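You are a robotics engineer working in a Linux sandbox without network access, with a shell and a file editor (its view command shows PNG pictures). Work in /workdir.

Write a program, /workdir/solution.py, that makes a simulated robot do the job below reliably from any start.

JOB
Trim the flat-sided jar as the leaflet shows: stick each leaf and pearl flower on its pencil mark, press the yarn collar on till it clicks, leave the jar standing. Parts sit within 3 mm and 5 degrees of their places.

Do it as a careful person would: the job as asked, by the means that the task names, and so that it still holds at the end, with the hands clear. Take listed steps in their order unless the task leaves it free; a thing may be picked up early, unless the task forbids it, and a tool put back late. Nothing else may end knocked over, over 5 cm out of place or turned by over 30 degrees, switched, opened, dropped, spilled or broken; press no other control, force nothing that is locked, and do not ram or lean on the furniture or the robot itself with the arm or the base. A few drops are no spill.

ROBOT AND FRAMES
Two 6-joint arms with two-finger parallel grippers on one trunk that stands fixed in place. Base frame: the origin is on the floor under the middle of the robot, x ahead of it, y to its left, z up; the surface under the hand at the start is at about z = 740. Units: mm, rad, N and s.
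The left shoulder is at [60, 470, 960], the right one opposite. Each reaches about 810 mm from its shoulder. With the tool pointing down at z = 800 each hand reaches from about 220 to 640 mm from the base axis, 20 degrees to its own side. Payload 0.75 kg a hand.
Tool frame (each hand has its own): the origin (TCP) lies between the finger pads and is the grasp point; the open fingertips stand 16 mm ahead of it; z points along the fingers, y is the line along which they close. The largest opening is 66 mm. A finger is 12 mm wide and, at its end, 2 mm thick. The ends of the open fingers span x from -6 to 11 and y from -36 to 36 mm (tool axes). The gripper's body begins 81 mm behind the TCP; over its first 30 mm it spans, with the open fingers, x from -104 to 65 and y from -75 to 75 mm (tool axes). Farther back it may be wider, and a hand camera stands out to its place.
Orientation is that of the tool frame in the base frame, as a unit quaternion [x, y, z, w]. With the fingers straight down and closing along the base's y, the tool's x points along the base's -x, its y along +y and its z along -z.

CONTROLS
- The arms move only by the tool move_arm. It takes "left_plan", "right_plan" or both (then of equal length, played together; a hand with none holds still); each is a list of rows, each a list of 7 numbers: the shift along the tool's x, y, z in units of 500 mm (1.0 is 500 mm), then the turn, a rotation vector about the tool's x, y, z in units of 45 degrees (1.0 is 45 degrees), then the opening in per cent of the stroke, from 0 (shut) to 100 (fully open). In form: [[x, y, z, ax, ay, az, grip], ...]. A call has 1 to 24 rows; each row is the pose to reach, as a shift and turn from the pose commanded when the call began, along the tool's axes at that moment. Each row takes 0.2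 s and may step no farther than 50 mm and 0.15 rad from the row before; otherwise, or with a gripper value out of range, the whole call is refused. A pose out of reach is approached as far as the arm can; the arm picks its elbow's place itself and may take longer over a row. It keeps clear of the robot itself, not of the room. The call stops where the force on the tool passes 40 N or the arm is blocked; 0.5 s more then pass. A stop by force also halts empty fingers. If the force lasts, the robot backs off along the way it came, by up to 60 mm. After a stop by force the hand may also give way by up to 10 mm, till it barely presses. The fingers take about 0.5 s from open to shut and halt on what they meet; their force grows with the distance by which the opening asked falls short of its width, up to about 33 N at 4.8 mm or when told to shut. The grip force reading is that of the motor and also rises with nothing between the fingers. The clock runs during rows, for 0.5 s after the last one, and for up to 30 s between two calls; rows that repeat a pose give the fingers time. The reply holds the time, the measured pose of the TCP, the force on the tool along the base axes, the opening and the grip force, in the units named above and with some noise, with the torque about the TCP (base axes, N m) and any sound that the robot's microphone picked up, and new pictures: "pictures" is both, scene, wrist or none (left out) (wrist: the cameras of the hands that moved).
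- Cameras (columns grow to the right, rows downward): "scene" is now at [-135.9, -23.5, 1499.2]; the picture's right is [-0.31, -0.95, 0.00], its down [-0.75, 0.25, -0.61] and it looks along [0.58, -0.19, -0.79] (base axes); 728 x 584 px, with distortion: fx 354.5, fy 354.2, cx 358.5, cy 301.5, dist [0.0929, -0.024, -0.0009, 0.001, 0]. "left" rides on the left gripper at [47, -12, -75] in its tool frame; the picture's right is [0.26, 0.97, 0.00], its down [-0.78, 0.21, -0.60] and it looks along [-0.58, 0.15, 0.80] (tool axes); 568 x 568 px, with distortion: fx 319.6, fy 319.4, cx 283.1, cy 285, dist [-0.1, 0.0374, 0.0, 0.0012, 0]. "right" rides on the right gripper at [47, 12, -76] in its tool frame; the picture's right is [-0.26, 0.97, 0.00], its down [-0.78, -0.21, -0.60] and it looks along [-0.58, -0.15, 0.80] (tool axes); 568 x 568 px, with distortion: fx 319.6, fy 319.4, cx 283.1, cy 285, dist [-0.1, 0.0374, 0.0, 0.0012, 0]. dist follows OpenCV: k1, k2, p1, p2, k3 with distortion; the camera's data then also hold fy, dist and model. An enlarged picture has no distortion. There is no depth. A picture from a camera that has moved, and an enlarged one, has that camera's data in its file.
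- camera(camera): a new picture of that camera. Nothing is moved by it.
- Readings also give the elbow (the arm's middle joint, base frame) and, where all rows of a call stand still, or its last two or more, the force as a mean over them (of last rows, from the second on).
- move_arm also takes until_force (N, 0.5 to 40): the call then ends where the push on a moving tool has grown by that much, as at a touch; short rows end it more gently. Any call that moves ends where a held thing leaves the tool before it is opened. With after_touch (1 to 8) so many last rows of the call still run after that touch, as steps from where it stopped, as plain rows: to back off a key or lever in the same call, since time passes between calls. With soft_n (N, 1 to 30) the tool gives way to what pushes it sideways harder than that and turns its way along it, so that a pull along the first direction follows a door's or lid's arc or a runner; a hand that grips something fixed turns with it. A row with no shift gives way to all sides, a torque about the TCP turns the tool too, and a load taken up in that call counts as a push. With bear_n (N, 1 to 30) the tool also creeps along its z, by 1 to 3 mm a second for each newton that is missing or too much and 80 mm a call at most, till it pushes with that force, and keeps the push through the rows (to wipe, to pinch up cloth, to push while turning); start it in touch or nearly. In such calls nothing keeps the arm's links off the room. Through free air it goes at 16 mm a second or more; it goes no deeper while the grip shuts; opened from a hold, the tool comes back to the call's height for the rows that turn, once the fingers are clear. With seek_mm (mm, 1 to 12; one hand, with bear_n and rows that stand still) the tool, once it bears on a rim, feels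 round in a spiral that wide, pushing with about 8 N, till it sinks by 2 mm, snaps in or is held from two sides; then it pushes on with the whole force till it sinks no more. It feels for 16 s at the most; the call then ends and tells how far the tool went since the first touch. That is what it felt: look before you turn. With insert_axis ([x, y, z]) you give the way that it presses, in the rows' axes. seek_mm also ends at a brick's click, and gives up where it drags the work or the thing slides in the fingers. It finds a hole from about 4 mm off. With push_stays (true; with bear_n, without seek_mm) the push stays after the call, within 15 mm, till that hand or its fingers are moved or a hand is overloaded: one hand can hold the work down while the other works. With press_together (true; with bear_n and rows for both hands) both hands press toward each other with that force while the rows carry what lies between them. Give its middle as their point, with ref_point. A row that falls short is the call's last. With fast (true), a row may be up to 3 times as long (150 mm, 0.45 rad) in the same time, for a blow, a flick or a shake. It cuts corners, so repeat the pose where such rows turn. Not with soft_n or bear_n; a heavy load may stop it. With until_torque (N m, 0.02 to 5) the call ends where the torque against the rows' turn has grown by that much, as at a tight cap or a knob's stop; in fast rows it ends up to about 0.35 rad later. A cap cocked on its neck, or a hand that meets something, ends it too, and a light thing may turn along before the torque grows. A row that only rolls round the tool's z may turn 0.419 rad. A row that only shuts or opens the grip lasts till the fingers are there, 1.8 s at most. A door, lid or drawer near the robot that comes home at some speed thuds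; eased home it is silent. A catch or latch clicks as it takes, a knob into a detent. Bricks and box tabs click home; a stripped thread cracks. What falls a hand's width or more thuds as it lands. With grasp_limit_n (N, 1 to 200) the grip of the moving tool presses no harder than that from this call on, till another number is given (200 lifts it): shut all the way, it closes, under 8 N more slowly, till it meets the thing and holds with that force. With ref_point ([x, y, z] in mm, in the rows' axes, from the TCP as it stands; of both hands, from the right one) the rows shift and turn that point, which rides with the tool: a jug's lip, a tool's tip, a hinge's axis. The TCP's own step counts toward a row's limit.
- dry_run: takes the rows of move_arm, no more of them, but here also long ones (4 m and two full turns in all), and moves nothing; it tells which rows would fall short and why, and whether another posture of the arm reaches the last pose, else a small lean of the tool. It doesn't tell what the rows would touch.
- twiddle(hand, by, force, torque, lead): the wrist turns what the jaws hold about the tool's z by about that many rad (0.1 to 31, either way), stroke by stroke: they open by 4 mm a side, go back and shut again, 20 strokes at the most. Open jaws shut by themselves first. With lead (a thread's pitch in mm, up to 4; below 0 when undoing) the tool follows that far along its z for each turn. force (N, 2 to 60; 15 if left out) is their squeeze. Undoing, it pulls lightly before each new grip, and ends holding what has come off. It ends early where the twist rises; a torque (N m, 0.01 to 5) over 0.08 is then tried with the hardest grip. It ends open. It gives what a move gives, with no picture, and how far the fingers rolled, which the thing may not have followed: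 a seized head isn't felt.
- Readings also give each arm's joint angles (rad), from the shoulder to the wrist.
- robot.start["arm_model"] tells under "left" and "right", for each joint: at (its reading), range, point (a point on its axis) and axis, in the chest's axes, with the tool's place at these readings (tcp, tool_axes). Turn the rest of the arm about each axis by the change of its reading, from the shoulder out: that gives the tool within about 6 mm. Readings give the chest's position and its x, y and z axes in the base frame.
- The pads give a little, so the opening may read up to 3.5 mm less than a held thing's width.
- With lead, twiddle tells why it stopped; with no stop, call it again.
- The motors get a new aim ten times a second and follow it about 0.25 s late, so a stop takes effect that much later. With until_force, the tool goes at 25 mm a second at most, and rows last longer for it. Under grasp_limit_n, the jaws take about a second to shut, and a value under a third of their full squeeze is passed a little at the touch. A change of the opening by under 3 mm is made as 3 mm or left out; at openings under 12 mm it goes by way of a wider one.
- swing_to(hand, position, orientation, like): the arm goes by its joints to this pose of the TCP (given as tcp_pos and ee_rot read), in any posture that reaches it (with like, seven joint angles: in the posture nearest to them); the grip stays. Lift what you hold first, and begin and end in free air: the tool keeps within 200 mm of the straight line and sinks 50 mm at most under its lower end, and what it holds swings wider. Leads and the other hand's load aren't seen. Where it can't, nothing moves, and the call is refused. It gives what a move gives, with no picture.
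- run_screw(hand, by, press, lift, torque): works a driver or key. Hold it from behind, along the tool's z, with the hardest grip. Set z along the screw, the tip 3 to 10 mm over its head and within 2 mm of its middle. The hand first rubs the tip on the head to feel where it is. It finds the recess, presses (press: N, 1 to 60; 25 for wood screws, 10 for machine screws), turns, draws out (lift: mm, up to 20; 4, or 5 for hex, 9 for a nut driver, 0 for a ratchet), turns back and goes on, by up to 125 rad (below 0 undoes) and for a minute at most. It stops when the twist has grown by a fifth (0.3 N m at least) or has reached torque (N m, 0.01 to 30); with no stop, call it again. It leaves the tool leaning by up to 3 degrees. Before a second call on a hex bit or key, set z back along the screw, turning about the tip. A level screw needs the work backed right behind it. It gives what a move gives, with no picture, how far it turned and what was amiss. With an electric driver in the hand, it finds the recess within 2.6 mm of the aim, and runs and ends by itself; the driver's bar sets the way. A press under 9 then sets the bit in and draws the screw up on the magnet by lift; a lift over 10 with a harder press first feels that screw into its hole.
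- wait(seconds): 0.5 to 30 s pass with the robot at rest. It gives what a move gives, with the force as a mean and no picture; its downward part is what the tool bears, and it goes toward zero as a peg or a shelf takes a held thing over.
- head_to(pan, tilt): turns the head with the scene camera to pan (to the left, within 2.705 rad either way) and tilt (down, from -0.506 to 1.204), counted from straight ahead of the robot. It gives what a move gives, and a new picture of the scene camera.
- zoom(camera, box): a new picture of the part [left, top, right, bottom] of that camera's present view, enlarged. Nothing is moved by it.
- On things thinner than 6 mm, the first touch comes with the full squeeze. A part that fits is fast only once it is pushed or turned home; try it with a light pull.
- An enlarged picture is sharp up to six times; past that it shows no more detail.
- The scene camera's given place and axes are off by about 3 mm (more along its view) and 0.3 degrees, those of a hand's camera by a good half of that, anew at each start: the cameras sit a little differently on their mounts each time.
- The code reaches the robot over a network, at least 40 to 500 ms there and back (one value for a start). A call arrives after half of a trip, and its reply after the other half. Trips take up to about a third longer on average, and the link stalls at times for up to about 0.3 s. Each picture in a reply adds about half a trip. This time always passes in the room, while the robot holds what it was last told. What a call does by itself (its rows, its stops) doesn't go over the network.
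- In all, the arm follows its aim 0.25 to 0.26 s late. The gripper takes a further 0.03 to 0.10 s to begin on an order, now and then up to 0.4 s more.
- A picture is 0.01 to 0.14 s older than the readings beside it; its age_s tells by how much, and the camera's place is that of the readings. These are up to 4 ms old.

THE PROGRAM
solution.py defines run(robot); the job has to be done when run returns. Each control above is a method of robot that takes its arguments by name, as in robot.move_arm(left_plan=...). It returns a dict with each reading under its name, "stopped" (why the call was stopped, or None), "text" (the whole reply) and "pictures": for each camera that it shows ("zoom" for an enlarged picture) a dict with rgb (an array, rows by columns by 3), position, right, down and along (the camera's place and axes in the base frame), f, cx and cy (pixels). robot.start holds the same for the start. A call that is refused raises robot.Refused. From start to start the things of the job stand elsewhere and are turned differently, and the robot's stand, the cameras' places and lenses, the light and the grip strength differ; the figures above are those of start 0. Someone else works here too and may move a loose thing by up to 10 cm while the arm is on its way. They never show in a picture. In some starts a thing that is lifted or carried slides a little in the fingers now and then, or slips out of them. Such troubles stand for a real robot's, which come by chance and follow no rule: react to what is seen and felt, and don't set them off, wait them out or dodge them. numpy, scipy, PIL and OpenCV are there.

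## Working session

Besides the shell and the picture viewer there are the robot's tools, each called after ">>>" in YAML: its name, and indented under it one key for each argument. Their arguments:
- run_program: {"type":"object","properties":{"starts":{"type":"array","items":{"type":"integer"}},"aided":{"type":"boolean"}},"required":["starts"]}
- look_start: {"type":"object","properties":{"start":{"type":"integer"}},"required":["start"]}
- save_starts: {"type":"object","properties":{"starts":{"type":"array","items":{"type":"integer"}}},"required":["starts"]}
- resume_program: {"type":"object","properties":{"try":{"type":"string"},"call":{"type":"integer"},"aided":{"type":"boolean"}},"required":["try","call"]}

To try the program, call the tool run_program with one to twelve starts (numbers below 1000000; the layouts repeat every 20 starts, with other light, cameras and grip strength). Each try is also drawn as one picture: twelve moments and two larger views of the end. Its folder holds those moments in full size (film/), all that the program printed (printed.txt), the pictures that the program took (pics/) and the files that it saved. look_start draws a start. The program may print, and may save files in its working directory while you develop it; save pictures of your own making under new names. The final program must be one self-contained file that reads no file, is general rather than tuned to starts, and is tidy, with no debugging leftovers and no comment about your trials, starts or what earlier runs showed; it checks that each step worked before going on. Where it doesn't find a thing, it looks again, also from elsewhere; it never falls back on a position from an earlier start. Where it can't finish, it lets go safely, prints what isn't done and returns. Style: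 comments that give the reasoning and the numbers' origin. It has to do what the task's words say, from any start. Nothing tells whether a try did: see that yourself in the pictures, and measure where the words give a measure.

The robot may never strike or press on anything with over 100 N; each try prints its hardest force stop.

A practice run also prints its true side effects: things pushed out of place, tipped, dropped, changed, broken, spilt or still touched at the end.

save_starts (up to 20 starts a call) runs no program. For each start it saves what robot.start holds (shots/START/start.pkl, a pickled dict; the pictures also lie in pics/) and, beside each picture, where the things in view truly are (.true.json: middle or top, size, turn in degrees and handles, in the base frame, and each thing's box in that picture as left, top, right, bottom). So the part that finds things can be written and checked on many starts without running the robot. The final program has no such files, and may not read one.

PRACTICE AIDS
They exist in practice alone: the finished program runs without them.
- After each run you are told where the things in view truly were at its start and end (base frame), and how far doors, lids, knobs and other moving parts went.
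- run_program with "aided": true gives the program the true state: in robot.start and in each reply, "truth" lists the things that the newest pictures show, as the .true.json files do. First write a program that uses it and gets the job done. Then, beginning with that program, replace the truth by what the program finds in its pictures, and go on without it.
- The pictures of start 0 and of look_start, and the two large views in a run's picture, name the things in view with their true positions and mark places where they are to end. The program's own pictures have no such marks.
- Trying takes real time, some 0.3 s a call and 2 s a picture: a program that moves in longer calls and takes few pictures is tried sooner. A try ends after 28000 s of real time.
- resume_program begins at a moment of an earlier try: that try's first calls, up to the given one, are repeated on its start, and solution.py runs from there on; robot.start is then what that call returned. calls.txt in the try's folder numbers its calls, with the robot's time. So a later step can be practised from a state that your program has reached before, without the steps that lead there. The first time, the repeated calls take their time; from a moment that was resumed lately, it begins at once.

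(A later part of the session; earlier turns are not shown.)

```bash
cd /workdir && cat src/dev.py src/x6.py off.py rp.py mk.sh lg.sh mc.py && cat mock.py
```

```text
import builtins, pickle
np.set_printoptions(precision=2, suppress=True, linewidth=200)
_f = open('dbg.txt', 'w')
def dbg(*a, **k): builtins.print(*a, **k, file=_f, flush=True)
def truth(r, name): return [t for t in r['truth'] if name in t['name']]
def show(a, t=''):
    T = a.tool; r = a.reply
    dbg(t, r['clock'], T[:3, 3], np.degrees(rotvec(T[:3, :3] @ DOWN.T)), 'F', a.force, 'M', r[a.name+'_ft_torque'], 'g', a.opening, r[a.name + '_grip_force'], 'c-q', np.round((a.aim - a.q) * 1000, 1), r['stopped'] or '', [l for l in r['text'].split('\n') if 'ound' in l or 'click' in l])
def szoom(robot, P, w=50):
    s = Picture(robot.start['pictures']['scene']) if 'scene' in robot.start['pictures'] else SCENE
    m = s.project(np.array(P, float))
    return robot.zoom(camera='scene', box=[int(m[0] - w), int(m[1] - w * .8), int(m[0] + w), int(m[1] + w * .8)])
class Rec:
    """records every reply; replays the first n of an earlier record"""
    def __init__(s, robot, replay=None, n=0):
        s.robot = robot; s.Refused = getattr(robot, 'Refused', RuntimeError); s.old = []
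        s.out = open('rec.pkl', 'wb'); s.n = 0
        if replay:
            f = open(replay + '/rec.pkl', 'rb')
            try:
                while len(s.old) <= n: s.old.append(pickle.load(f))
            except EOFError: pass
            first = s.old.pop(0); s.start = unpack(first[2]); pickle.dump(first, s.out)
        else:
            s.start = robot.start; pickle.dump(('start', {}, pack(s.start)), s.out)
    def __getattr__(s, name):
        def call(**k):
            s.n += 1
            if s.old:
                item = s.old.pop(0)
                if item[0] != name: raise RuntimeError(f'replay diverged at {s.n}: {item[0]} vs {name}')
                pickle.dump(item, s.out); s.out.flush()
                if item[2] is None: raise s.Refused('replayed')
                return unpack(item[2])
            try: r = getattr(s.robot, name)(**k)
            except s.Refused as e:
                dbg('REFUSED', name, e); pickle.dump((name, k, None), s.out); raise
            pickle.dump((name, k, pack(r)), s.out); s.out.flush()
            return r
        return call
def pack(r):
    r = dict(r); r['pictures'] = {c: dict(p, rgb=cv2.imencode('.png', np.asarray(p['rgb']))[1]) for c, p in (r.get('pictures') or {}).items()}; return r
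def unpack(r):
    r = dict(r); r['pictures'] = {c: dict(p, rgb=cv2.imdecode(p['rgb'], 1)) for c, p in r['pictures'].items()}; return r
def records(path):
    f = open(path + '/rec.pkl', 'rb')
    try:
        while True: yield pickle.load(f)
    except EOFError: pass
def run(robot):
    Job(Rec(robot)).work()
import glob,sys,os
for f in sorted(glob.glob('/workdir/src/[a-w]_*.py')): exec(open(f).read())
exec(open('/workdir/src/dev.py').read().replace("open('dbg.txt', 'w')","sys.stdout"))
import json,time
class R: pass
def load(n):
    r=R(); r.start=pickle.load(open(f'/workdir/shots/{n}/start.pkl','rb'))
    th={}
    for c in('scene','left','right'):
        for t in json.load(open(f'/workdir/shots/{n}/pics/000_{c}.true.json'))['things']: th[(t['name'],tuple(t['centre']))]=t
    return r,list(th.values())
def replies(d): return [r for n,k,r in records(glob.glob(f'/workdir/runs/{d}*')[0]) if r and r['pictures'] and n!='start']
def pic(r): return Picture(list(unpack(r)['pictures'].values())[0])
def draw(p,fits,size=400,box=None):
    im=p.rgb.copy(); im[p.clear<.5]=im[p.clear<.5]//2+np.uint8([40,0,40]); s=3; im=cv2.resize(im,None,fx=s,fy=s,interpolation=cv2.INTER_CUBIC); U=[]
    for f in fits:
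        P,N,K,S,_,O,F,V=measure(p,f.shape,f.T,f.shape.cell); U.append(p.project(P))
    if box and U:
        u=np.vstack(U); c=(u.min(0)+u.max(0))/2*s; h=np.ptp(u,axis=0).max()*s*box/2
    else: c=np.array(im.shape[1::-1])/2; h=c.max()
    k=size/(2*h); im=cv2.warpAffine(cv2.GaussianBlur(im,(0,0),max(.4/k,.3)),np.array([[k,0,(h-c[0])*k],[0,k,(h-c[1])*k]]),(size,size))
    for f in fits:
        P,N,K,S,_,O,F,V=measure(p,f.shape,f.T,f.shape.cell)
        for u,ok in zip((((p.project(P)+.5)*s-.5)+h-c)*k,F&(abs(O-f.swell*(K!=LINE))<2*S+.1)): cv2.circle(im,tuple(int(round(x)) for x in u),1,(0,255,0) if ok else (255,0,0),-1)
    return im
def save(ims,cols,out='/workdir/pics/m.png'):
    ims=list(ims)
    while len(ims)%cols: ims.append(0*ims[0])
    cv2.imwrite(out,np.vstack([np.hstack(ims[i:i+cols]) for i in range(0,len(ims),cols)])[...,::-1])

def cases(d,shape=None,ns=None):
    d=glob.glob(f'/workdir/runs/{d}*')[0]; C=[c for c in pickle.load(open(d+'/see.pkl','rb')) if shape in(None,c['shape']) and (ns is None or c['n'] in ns)]
    want={c['n'] for c in C}; R={i:r for i,(n,k,r) in enumerate(records(d)) if i in want}
    for c in C:
        p=pic(R[c['n']]); p.T=c['T']; p.cast=c['cast']; p.clear=cv2.imdecode(c['clear'],0).astype(np.float32)
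        sh=Jar() if c['shape']=='JAR' else globals()[c['shape']]
        if c['shape']=='JAR': sh.stuck=c['stuck']
        yield c,p,sh
# replays a run with its own solution.py and stores the arguments of each recognise call in see.pkl
import sys,glob,os,pickle,runpy
for a in sys.argv[1:]:
    d=os.path.abspath(glob.glob(f'/workdir/runs/{a}*')[0]); os.makedirs('/tmp/rp%d'%os.getpid(),exist_ok=True); os.chdir('/tmp/rp%d'%os.getpid())
    G={}; exec(open(d+'/solution.py').read(),G); out=[]; old=G['recognise']
    class N: Refused=RuntimeError
    rob=G['Rec'](N(),d,10**6)
    def rec(p,shape,T,spread,reach):
        f=old(p,shape,T,spread,reach)
        out.append(dict(n=rob.n,T=p.T.copy(),clear=G['cv2'].imencode('.png',p.clear.astype('uint8'))[1],cast=p.cast,shape={G['LEAF']:'LEAF',G['FLOWER']:'FLOWER',G['COLLAR']:'COLLAR'}.get(shape,'JAR'),stuck=dict(getattr(shape,'stuck',{})),expected=T,spread=spread,reach=reach,found=f and f.T)); return f
    G['recognise']=rec; G['print']=lambda *a:0
    try: G['Job'](rob).work()
    except Exception as e: print(a,repr(e))
    pickle.dump(out,open(d+'/see.pkl','wb')); print(a,len(out),rob.n)
#!/bin/bash
cd /workdir; cat src/[a-w]_*.py src/dev.py src/$1.py > solution.py; python3 -m pyflakes solution.py 2>/dev/null | head; python3 -c "import ast;ast.parse(open('solution.py').read())"
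#!/bin/bash
# lg.sh RUNGLOB [FROM TO] : compact log; without range only the main events
f=$(ls -d runs/$1* | tail -1)/dbg.txt
c() { sed -E 's/np\.(float64|False_|True_)//g; s/array//g; s/face 0.00 //; s/pearls 1.00//; s/swell [-0-9.]+//; s/([0-9]\.[0-9])[0-9]+/\1/g; s/  */ /g; s/\[ /[/g; s/ \]/]/g; s/\[(-?[0-9]+\.?[0-9]? ){5}-?[0-9]+\.?[0-9]?\] \[/[/' | cut -c1-${W:-150}; }
if [ -z "$2" ]; then grep -E 'TROUBLE|OFF|SURVEY|CARRY|TIP|COLLAR|END|LOST|NOT F|push|seated|trim' $f | c | sed -E 's/^SURVEY ([0-9]+ \[[^]]*\] [-0-9.]+).*/SURVEY \1/' | tr '\n' '|' ; echo
else awk -v a=$2 -v b=$3 '{ if (match($0,/(see [0-9]|took|set|hand|pressed|TROUBLE|SURVEY|STICK [0-9]|CARRY|TIP|COLLAR|collar|trim) [0-9]+ /)) { s=substr($0,RSTART,RLENGTH); n=split(s,p," "); cur=p[n] } if (cur>=a && cur<=b) print }' $f | c; fi
# python3 mc.py SIZE COLS dir:i,j,k[:crop]   (montage of recorded pictures, by CALL number) -> pics/m.png
from off import *
size,cols=int(sys.argv[1]),int(sys.argv[2]); ims=[]
for a in sys.argv[3:]:
    d,w,*c=a.split(':'); w=[int(i) for i in w.split(',')]; P={i:r for i,(n,k,r) in enumerate(records(glob.glob(f'runs/{d}*')[0])) if i in w}
    for i in w:
        p=list(unpack(P[i])['pictures'].values())[0]['rgb']
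        if c:
            x,y,s=[float(v) for v in c[0].split(',')]; H,W=p.shape[:2]; p=p[int(max(y-s/2,0)*H):int((y+s/2)*H),int(max(x-s/2,0)*W):int((x+s/2)*W)]
        im=cv2.resize(p,(size,size),interpolation=cv2.INTER_AREA); cv2.putText(im,str(i),(3,14),0,.5,(255,255,0),1); ims.append(im)
save(ims,cols)
# kinematic mock: perfect sight, to find reach problems.  python3 mock.py [layouts] 
from off import *
import re,traceback,off
LAG*=0; GIVE*=0
def layout(n):
    txt=open('/workdir/starts.txt').read().split('--- ')[1+n]; out=[]
    for l in txt.split('\n')[1:]:
        m=re.match(r'\s+(.*?) \[(.*?)\] \[(.*?)\] (\S+) (\S+)',l)
        if m: out.append((m[1],np.array(eval(m[2])),float(m[4]),float(m[5])))
    return out
class World:
    Refused=RuntimeError
    def __init__(s,n,rng=None):
        r,_=load(n); s.start=r.start; s.n=0; L=layout(n); s.log=[]
        s.k={a:Arm(r,a) for a in('left','right')}; s.cmd={a:s.k[a].fk(s.k[a].q)[0] for a in s.k}; s.open={a:66 for a in s.k}; s.held={}
        s.things=[]; s.boards=[]; s.leaflet=(np.array([2000,0,873.]),-90)
        for name,c,yaw,tilt in L:
            if 'jar' in name and 'leaflet' not in name: s.jar=Thing(Jar(),standing(c[0],c[1],yaw),[1]*4)
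            elif 'board' in name: s.boards.append(pose(rot_z(yaw),(c[0],c[1],740)))
            elif 'leaflet' in name: s.leaflet=(c,yaw)
            elif 'collar' in name: s.things.append(Thing(COLLAR,pose(rot_z(yaw)@rot_y(tilt),c),[1]*4))
            elif 'leaf' in name: s.things.append(Thing(LEAF,pose(rot_z(yaw),(c[0],c[1],770)),[1]*4))
            elif 'flower' in name: s.things.append(Thing(FLOWER,pose(rot_z(yaw),(c[0],c[1],770)),[1]*4))
        s.boards.sort(key=lambda B:-B[1,3])
        for shape,B,P in((LEAF,s.boards[0],[(35.3,-65),(35.3,0),(35.3,65)]),(FLOWER,s.boards[1],[(-45.6,-45.8),(29.4,-45.8),(-45.6,29.2),(29.4,29.2)])):
            for p in P:
                T=B@shift(*p,30)
                if not any(t.shape is shape and norm(t.T[:3,3]-T[:3,3])<25 for t in s.things): s.things.append(Thing(shape,T,[1]*4)); s.log.append('added')
        s.boards.sort(key=lambda B:-B[1,3]); s.pic=Picture(r.start['pictures']['scene']); s.far=0
    def reply(s,**k):
        r=dict(stopped=None,text='',clock=s.n,**k)
        for a,A in s.k.items():
            T=A.fk(A.q)[0]; r.update({a+'_ee_rot':Rotation.from_matrix(T[:3,:3]).as_quat(),a+'_tcp_pos':T[:3,3],a+'_joint angles':np.insert(A.q,2,0),a+'_grip_width':s.open[a],a+'_ft_force':[0,0,15]})
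        return r
    def swing_to(s,hand,position,orientation,like):
        s.k[hand].q=np.array(like)[JOINTS]; s.cmd[hand]=s.k[hand].fk(s.k[hand].q)[0]; return s.reply()
    def move_arm(s,left_plan=None,right_plan=None,**o):
        s.n+=1; a='left' if left_plan else 'right'; rows=left_plan or right_plan; A=s.k[a]; C=s.cmd[a]; text=''
        for row in rows:
            T=C@pose(turn(np.array(row[3:6])*np.pi/4),np.array(row[:3])*500); lim=A.limits; A.limits=lim+[-.03,.03]; q=A.ik(T,A.q); A.limits=lim
            if q is None or (apply(T,BODY)<[186,np.inf,830]).all(1).any(): text='out of reach'; s.log.append(('short',a,T[:3,3].round(),q is None)); break
            A.q=q; s.cmd[a]=T; s.watch(a,T)
        w=rows[-1][6]*.655; T=s.cmd[a]
        if a in s.held:
            t,h=s.held[a]; t.T=T@h
            if w>s.open[a]+1: del s.held[a]; s.release(t)
        elif w<1:
            for t in s.things+[s.jar]:
                if t.shape in PARTS and getattr(t,'on',0): continue
                p=apply(inv(T),apply(t.T,NECK if t is s.jar else t.shape.middle))
                if abs(p[0]-3)<12 and abs(p[1])<s.open[a]/2 and -8<p[2]<16.5 and s.open[a]>5: s.held[a]=(t,inv(T)@t.T); s.open[a]=WIDTHS.get(t.shape,42)-1; break
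        if a not in s.held: s.open[a]=w
        r=s.reply(heard='snap'); r['text']=text; return r
    def release(s,t):
        if t is s.jar:
            z=t.T[:3,2]; s.jar.T=standing(*apply(t.T,NECK)[:2],heading(t.T)) if is_upright(t.T) else lying(*t.T[:2,3],heading(t.T))
        elif t.shape is COLLAR: t.T=pose(np.eye(3),(*t.T[:2,3],t.T[2,3] if t.T[2,3]>830 else 766 if t.T[2,3]>762 else 748))
        else: t.T=pose(rot_z(heading(t.T)),(*t.T[:2,3],LEVELS[abs(LEVELS-t.T[2,3]).argmin()])); t.on=t.T[2,3]>785
    def watch(s,a,T):
        c,yaw=s.leaflet; P=apply(T,[(-104,0,-81),(-104,0,-111),(65,0,-81),(0,75,-81),(0,-75,-81),(0,36,16),(0,-36,16)])
        Q=apply(inv(pose(rot_z(yaw),c)),P); near=(abs(Q[:,0])<200)&(P[:,2]<1010)
        if near.any(): s.far=max(s.far,(150+Q[:,1]-(P[:,2]-873)*.45)[near].max())
def patch(W):
    def true(thing):
        if thing.shape.__class__ is Jar: return W.jar
        return min((t for t in W.things if t.shape is thing.shape),key=lambda t:norm(t.T[:3,3]-thing.T[:3,3]))
    class F: face_shown=True; share=1; good=True; pearls=1
    class P:
        def hide(s,*a): pass
    def see(s,thing,picture=None):
        T=true(thing).T
        if norm(T[:3,3]-thing.T[:3,3])>40: return None
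        if thing.shape in PARTS: T=T@pose(rot_z(thing.shape.period*round(wrap(heading(thing.T)-heading(T))/thing.shape.period)))
        thing.T=T; s.seen=getattr(s,'seen',0)+1; return F
    Arm.see=see; Arm.locate=lambda s,t:0; Arm.look_at=lambda s,*a:P(); Arm.find_mount=lambda s:setattr(s,'mount',s.mount.copy())
    Arm.doubt=lambda s,t,T:1.0 if getattr(s,'seen',0)>=3 else 2.5
    def rec(p,shape,T,*a): f=F(); f.T=T; return f
    off.__dict__['recognise']=rec; off.__dict__['search']=lambda p,sh,g,r:[(1,[t for t in W.things if t.shape is COLLAR][0].T)]
    off.__dict__['Fit']=lambda p,sh,T,*a:rec(p,sh,T)
    Scene.__init__=lambda s,r:setattr(s,'whole',W.pic); Scene.look=lambda s:0; Scene.find_boards=lambda s:W.boards
    Scene.find_jar=lambda s,sh,l:(W.jar.T,True)
    Scene.find_loose=lambda s,tb,j,w,d:[Thing(t.shape,t.T,[1]*4) for t in W.things if not getattr(t,'on',0)]
def trial(n,change=None):
    W=World(n); patch(W); out=[]
    if change: change(W)
    off.__dict__.setdefault('cb0',choose_bed)
    def cb(*a):
        t=time.time(); J=off.cb0(*a); out.append(('bed %.0f,%.0f,%.0f %.0fs'%(*J[:2,3],heading(J),time.time()-t),)); return J
    off.choose_bed=cb
    off.__dict__['dbg']=lambda *a,**k:out.append(a) if a[0] in('CARRY','TIP','TROUBLE') else 0
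    off.__dict__['print']=lambda *a,**k:0
    J=Job(W); J.left.bias*=0; J.right.bias*=0
    try: J.work()
    except Exception: out.append((traceback.format_exc()[-600:],))
    return W,J,out
def report(n,W,J,out,tag=''):
    builtins.print(n,tag,'OK' if not J.left_to_do() else 'FAIL',W.n,'leaflet %.0f'%(W.far-150),apply(W.jar.T,NECK)[:2].round(),round(heading(W.jar.T)),' '.join(a[0][0]+a[2][0]+str(a[3][:2].round()) if a[0]=='CARRY' else 'T'+a[3][0] if a[0]=='TIP' else str(a[-1]) for a in out)[:400],W.log[:2],flush=True)
if __name__=='__main__':
    for n in [int(a) for a in sys.argv[1:]] or range(20): report(n,*trial(n))
```

```bash
cd /workdir && cp -r src old/src_023 && W=200 ./lg.sh 023_start24 | head -150
```

```text
SURVEY 16 [475.0 -55.1 740.] -90.2|CARRY 22 right [432.0 -81.1 861.] 130.3|TIP 38 True right| OFF 0 [0.8 -0.5 0.] -2.1| OFF 0 [0.8 -0.4 0.0] -2.0| OFF 1 [1.3 0.9 0.1] -3.0| OFF 1 [0.3 1.2 0.0] -0.3| OFF 1 [0.3 1.2 0.1] -0.3| OFF 2 [1.1 1.1 0.2] 0.2| OFF 2 [1.2 1.2 0.3] 0.2| OFF 3 [1.5 1.6 0.] 0.5| OFF 3 [0.7 0.3 -0.1] 0.4| OFF 3 [0.7 0.2 -0.2] 0.3| OFF 4 [1.7 0.1 0.2] 0.9| OFF 4 [-1.0 0.4 0.1] -0.4| OFF 4 [-1.0 0.4 0.1] -0.4| OFF 5 [3.3 0.1 -0.0] -0.2| OFF 5 [0.4 1.4 -0.1] -0.1| OFF 5 [0.5 1.4 -0.1] -0.2| OFF 6 [0.7 -0.1 0.0] 0.6| OFF 6 [0.7 -0.1 0.0] 0.6|TIP 256 False right| trim 269 [(0, (0.9), 1.0), (1, (1.0), 1.0), (2, (1.0), 1.0), (3, (0.9), (0.0)), (4, (0.9), (0.0)), (5, (0.9), (0.0)), (6, (0.9), (0.0))]|CARRY 269 right [362. -2. 0.] 0|COLLAR 281 264.5| push 12 19.1 [1.6 0.7 -0.6] snap| seated 306 (([0.2, 0.5 , 1.2, 0.0, -0.0, -0.1]), (0.8))|END 308 587.1 [-0.9 -0.1 0.2 2.1 -0.9 -2.5]|
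```

```bash
cd /workdir && W=170 ./lg.sh 023_start24 38 175
```

```text
 see 0 38 miss [-2.1 -1.2 -0.5 -0.3 0.3 0.1] sd [5.4 5.3 1.0] chi 3 share 0.9 face 1.0 
TIP 38 True right
 see 0 41 miss [-0.1 -0.4 -0.1 -0.0 0.1 0.1] sd [0.9 0.8 0.7] chi 1 share 0.9 face 1.0 
 neck [-1.9 1.0 -2.9]
 neck [0.4 -1.3 -2.1]
 neck [-1.1 -0.1 -0.4]
 down [-1.2 -2.5 -1.1]
STICK 0 49 11.4
 see 0 53 miss [-13. 2.6 -0.4 -2.2 4.9 3.2] sd [19.4 19.0 22.1] chi 11 share 0.9 face 1.0 
 see 0 55 miss [1.3 1.2 -0.5 0.2 -0.1 0.2] sd [1.6 1.4 1.2] chi 2 share 0.9 face 1.0 
 see 0 57 miss [0.9 -0.1 0.5 -0.2 -0.1 0.0] sd [1.3 1.0 1.0] chi 2 share 0.9 face 1.0 
 see 0 59 miss [0.0 -0.3 -0.2 -0.2 0.0 -0.1] sd [0.9 1. 1.] chi 2 share 0.9 face 1.0 
 see 1 61 miss [8.1 8.4 1.0 0.0 0.0 -0.1] sd [6.4 6.6 6.0] chi 3 share 0.9 
 see 1 64 miss [1.4 0.8 -1.8 0.0 -0. 0.2] sd [3.9 1.5 3.7] chi 0 share 1.0 
 level 768.0
 approach [0.4 -0.4 0.8] [-0.2 0.0 0.0] [0.3 0.6 2.2]
 took 67 8.4 [3.9 0. 17.3] [1.6 0.1 4.]
 in hand 69 (([-0.3, 0.2, -0.0, -0.0, -0.0, 0.2]), (1.0))
 see 0 69 miss [0.1 -0.1 0.0 0.0 0.0 -0.1] sd [0.8 0.8 0.8] chi 1 share 1.0 face 1.0 
 approach [-0.2 0.7 -1.7] [0.1 0.2 -0.0] [1.1 0.5 1.9]
 approach [0.1 0.2 -0.5] [0.2 0.1 -0.0] [0. 0.1 1.4]
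 set 71 [0. 0.1 1.4]
 see 1 74 miss [-0.3 0.6 -0.9 0. 0.0 -2.0] sd [4.2 3.5 0.8] chi 0 share 0.9 
 see 0 74 miss [0.0 -0.1 0.0 -0. 0.0 -0.1] sd [0.7 0.6 0.7] chi 0 share 1.0 face 1.0 
 OFF 0 [0.8 -0.5 0.] -2.1
 approach [-0.6 0.2 0.0] [0.0 0.1 0.0] [0.2 0.7 0.9]
 pressed 78 16.1 [-0.6 0.8 -1.5] 
 see 1 80 miss [0.1 0.1 -0.8 0. 0.0 0.0] sd [0.9 0.7 0.8] chi 0 share 0.9 
 see 0 80 miss [0.0 0.0 -0.1 -0.0 -0. -0.1] sd [0.7 0.6 0.7] chi 0 share 1.0 face 1.0 
 OFF 0 [0.8 -0.4 0.0] -2.0
STICK 1 80 155.4
 see 1 82 miss [6.8 7.5 1.4 0.0 0.0 -0.5] sd [6.1 6.2 6.0] chi 2 share 0.9 
 see 1 85 miss [1.1 0.7 -1.8 0. -0. 0.2] sd [3.7 1.5 3.6] chi 0 share 1.0 
 level 768.4
 approach [1.1 -0.9 0.8] [-0.0 0.1 0.1] [0.2 0. 1.4]
 approach [-0.3 1.7 -1.2] [0.1 0.5 0.1] [-2. 0.7 1.6]
 approach [0.2 0.2 0.0] [0.0 0.0 0.0] [-0.6 0.6 1.5]
 took 90 9.2 [3.2 0. 16.5] [-0.8 1.1 2.3]
 in hand 92 (([-0.8, 0.9, -0.1, -0. , 0.0, -0.9]), (1.0))
 see 0 92 miss [-0.1 -0.2 0.0 -0.0 -0.0 -0.2] sd [0.7 0.6 0.7] chi 1 share 0.8 face 1.0 
 approach [-0.9 -0.7 -0.8] [0.3 0.3 -0.1] [-1.1 0.3 1.3]
 approach [-0.4 -0.6 0.2] [-0.0 0.2 -0.1] [-1. 0.5 1.2]
 set 94 [-1. 0.5 1.2]
 see 1 97 miss [-1.3 0.6 -0.6 0.0 0.0 -3.0] sd [3.5 3.2 0.8] chi 0 share 1.0 
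 see 0 97 miss [-0.0 0.0 -0.0 -0.0 -0.0 -0.3] sd [0.6 0.6 0.7] chi 1 share 0.9 face 1.0 
 OFF 1 [1.3 0.9 0.1] -3.0
 approach [-0.6 -0.3 0.2] [0.3 0.2 -0.1] [-0.9 3.2 3.1]
 took 100 8.4 [3.2 0. 16.7] [-2.2 2.9 5.7]
 in hand 102 (([0.0, -0.0, -0.1, -0. , 0.0, 1.3]), (1.0))
 see 0 102 miss [-0.1 -0.2 0.1 -0.0 -0.0 -0.1] sd [0.6 0.6 0.7] chi 1 share 0.8 face 1.0 
 approach [-0.7 1.9 -1.9] [0.5 0.5 0.2] [-4. 6.4 2.5]
 approach [0.8 -1.0 0.3] [0.1 0.3 0.1] [-0.4 0.1 1.7]
 approach [-0.6 -0.4 0.6] [0.2 -0.0 0.0] [-0.9 0.3 1.2]
 set 105 [-0.9 0.3 1.2]
 see 1 108 miss [-1.1 -0.3 -0.5 0.0 0.0 -0.3] sd [3.4 3.2 0.8] chi 0 share 0.9 
 see 0 108 miss [-0.2 0.0 0.1 -0.0 -0.0 -0.2] sd [0.6 0.6 0.7] chi 1 share 0.9 face 1.0 
 OFF 1 [0.3 1.2 0.0] -0.3
 approach [0.5 0.2 0.6] [-0.0 0.0 -0.1] [0.2 -0.7 1.3]
 pressed 112 16.7 [0.3 1.0 -1.3] 
 see 1 114 miss [0.1 0.1 -0.5 0.0 0.0 -0.0] sd [0.8 0.7 0.8] chi 0 share 0.9 
 see 0 114 miss [-0.1 0.2 0.0 -0.0 -0.0 -0.1] sd [0.6 0.6 0.7] chi 0 share 0.8 face 1.0 
 OFF 1 [0.3 1.2 0.1] -0.3
STICK 2 114 218.6
 see 1 116 miss [6.3 6.5 0.9 -0.0 0.0 -1.3] sd [6.1 6.1 6.0] chi 2 share 0.9 
 see 1 118 miss [-1.2 0.4 0.0 0. -0. 0.3] sd [3.5 1.7 3.6] chi 0 share 1.0 
 level 768.7
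 approach [-0.6 1.3 -0.8] [-0.0 0.4 0.0] [-1.6 0.8 1.6]
 approach [0.8 0.2 1.4] [-0.0 0.2 0.0] [-0.4 0.6 1.5]
 took 122 8.8 [3.1 0. 17.9] [-2.9 1.5 1.4]
 in hand 124 (([-0.1, 0.6, -0.0, -0.0, 0. , 1.8]), (1.0))
 see 0 124 miss [-0.0 -0.0 0.0 -0.0 -0.1 -0.0] sd [0.6 0.6 0.7] chi 0 share 0.9 face 1.0 
 approach [0.2 -0.9 0.0] [-0.0 0.2 0.0] [0.1 -0.5 1.3]
 approach [-0.3 -0.3 -1.5] [0.3 0.1 -0.0] [-0.9 0.5 0.4]
 approach [-0.7 0.2 0.5] [0.0 0.1 0.0] [-0.6 0.9 1.7]
 set 127 [-0.6 0.9 1.7]
 see 1 130 miss [-1.2 1.0 -0.6 0.0 0. 0.2] sd [3.3 3.1 0.8] chi 0 share 0.9 
 see 0 130 miss [0.0 0.3 -0.1 -0.0 -0.0 -0.0] sd [0.6 0.6 0.7] chi 1 share 0.8 face 0.9 
 OFF 2 [1.1 1.1 0.2] 0.2
 approach [-0.2 -0.8 0.5] [0.1 0.0 -0.0] [0.8 -0.9 1.2]
 pressed 134 17.5 [-0.4 -0.2 -1.5] 
 see 1 136 miss [-0.6 0.7 -0.5 0.0 0. 0.1] sd [0.8 0.8 0.8] chi 2 share 0.9 
 see 0 136 miss [-0.5 1.1 -0.0 -0.0 -0.0 0.0] sd [0.6 0.6 0.7] chi 4 share 0.9 face 0.9 
 OFF 2 [1.2 1.2 0.3] 0.2
STICK 3 136 97.6
 see 0 139 miss [-3.5 0.5 -0.5 -0.1 0.0 -0.2] sd [4.8 4.5 0.8] chi 1 share 1.0 face 0.9 
 see 2 141 miss [6.4 7.8 3.7 0.0 -0.0 -0.6] sd [6.1 6.3 6.0] chi 3 share 0.7 pearls 0.1
 see 2 143 miss [0.8 2.7 -3.8 -0. -0. 0.3] sd [1.8 3.6 3.6] chi 1 share 1.0 pearls 0.1
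 level 769.2
 approach [1.9 0.3 1.3] [0.1 -0.0 -0.0] [0. -0.1 1.3]
 approach [0.0 0.2 -0.1] [-0.2 -0.1 -0.1] [0.6 0.3 2.3]
 took 147 14.0 [3.6 0. 16.3] [1.2 0.6 5.3]
 see 0 149 miss [-0.6 -0.3 -1.0 -0. 0.0 0.0] sd [0.9 0.9 0.7] chi 2 share 1.0 face 0.9 
 approach [-0.8 -0.1 -0.1] [0.2 -0.0 -0.0] [1.2 1.1 2.1]
 set 150 [1.2 1.1 2.1]
 see 2 153 miss [-2.5 -0.1 -0.4 -0. -0. 0.4] sd [3.5 3.3 0.7] chi 1 share 1.0 pearls 0.1
 see 0 153 miss [-0.4 -0.5 -0.9 0.0 0.0 -0.0] sd [0.7 0.7 0.7] chi 2 share 1.0 face 0.9 
 OFF 3 [1.5 1.6 0.] 0.5
 approach [-0.4 -0.5 -0.3] [-0.2 -0.0 0.0] [-0.2 -1.8 4.4]
 took 156 14.0 [3.3 0. 16.1] [0.8 0.1 4.3]
 see 0 158 miss [-1.4 -1.1 -0.8 0.0 0.0 -0.3] sd [0.7 0.6 0.7] chi 17 share 1.0 face 0.9 
 approach [-0.3 0.7 0.4] [0.0 -0.1 0.1] [0.7 0.4 1.6]
 set 159 [0.7 0.4 1.6]
 see 2 162 miss [-0.4 0.5 -0.4 0.0 -0. 0.4] sd [3.4 3.2 0.7] chi 0 share 1.0 pearls 0.1
 see 0 162 miss [-0.8 -0.8 -0.6 0. -0. -0.2] sd [0.6 0.6 0.7] chi 8 share 1.0 face 0.9 
 OFF 3 [0.7 0.3 -0.1] 0.4
 approach [1.2 0.6 0.1] [0.0 0.0 0.2] [1. 1. 2.1]
 approach [-0.8 -1.0 0.1] [-0.2 0.1 -0.2] [-1.6 -2.3 6.3]
 pressed 167 19.6 [-0.7 -1.1 0.6] 
 see 2 169 miss [0.0 0.2 -0.3 -0. -0. -0.1] sd [0.8 0.8 0.7] chi 0 share 1.0 pearls 0.1
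 see 0 169 miss [-0.6 -0.5 -0.5 0. 0. -0.2] sd [0.6 0.6 0.7] chi 5 share 1.0 face 1.0 
 OFF 3 [0.7 0.2 -0.2] 0.3
STICK 4 169 321.6
 see 2 171 miss [8.7 7.5 1.7 -0.0 0.0 -1.9] sd [6.1 6.2 6.0] chi 3 share 0.8 pearls 0.0
 see 2 173 miss [0.2 -0.3 -2.2 -0.0 -0.0 1.1] sd [3.7 1.5 3.6] chi 1 share 1.0 pearls 0.1
 level 771.3
 approach [-0.7 1.1 -1.6] [-0.0 0.0 -0.1] [-0.2 0.3 1.]
 approach [0.7 -0.9 -0.3] [0.0 0.1 0.3] [1.4 0.1 2.1]
```

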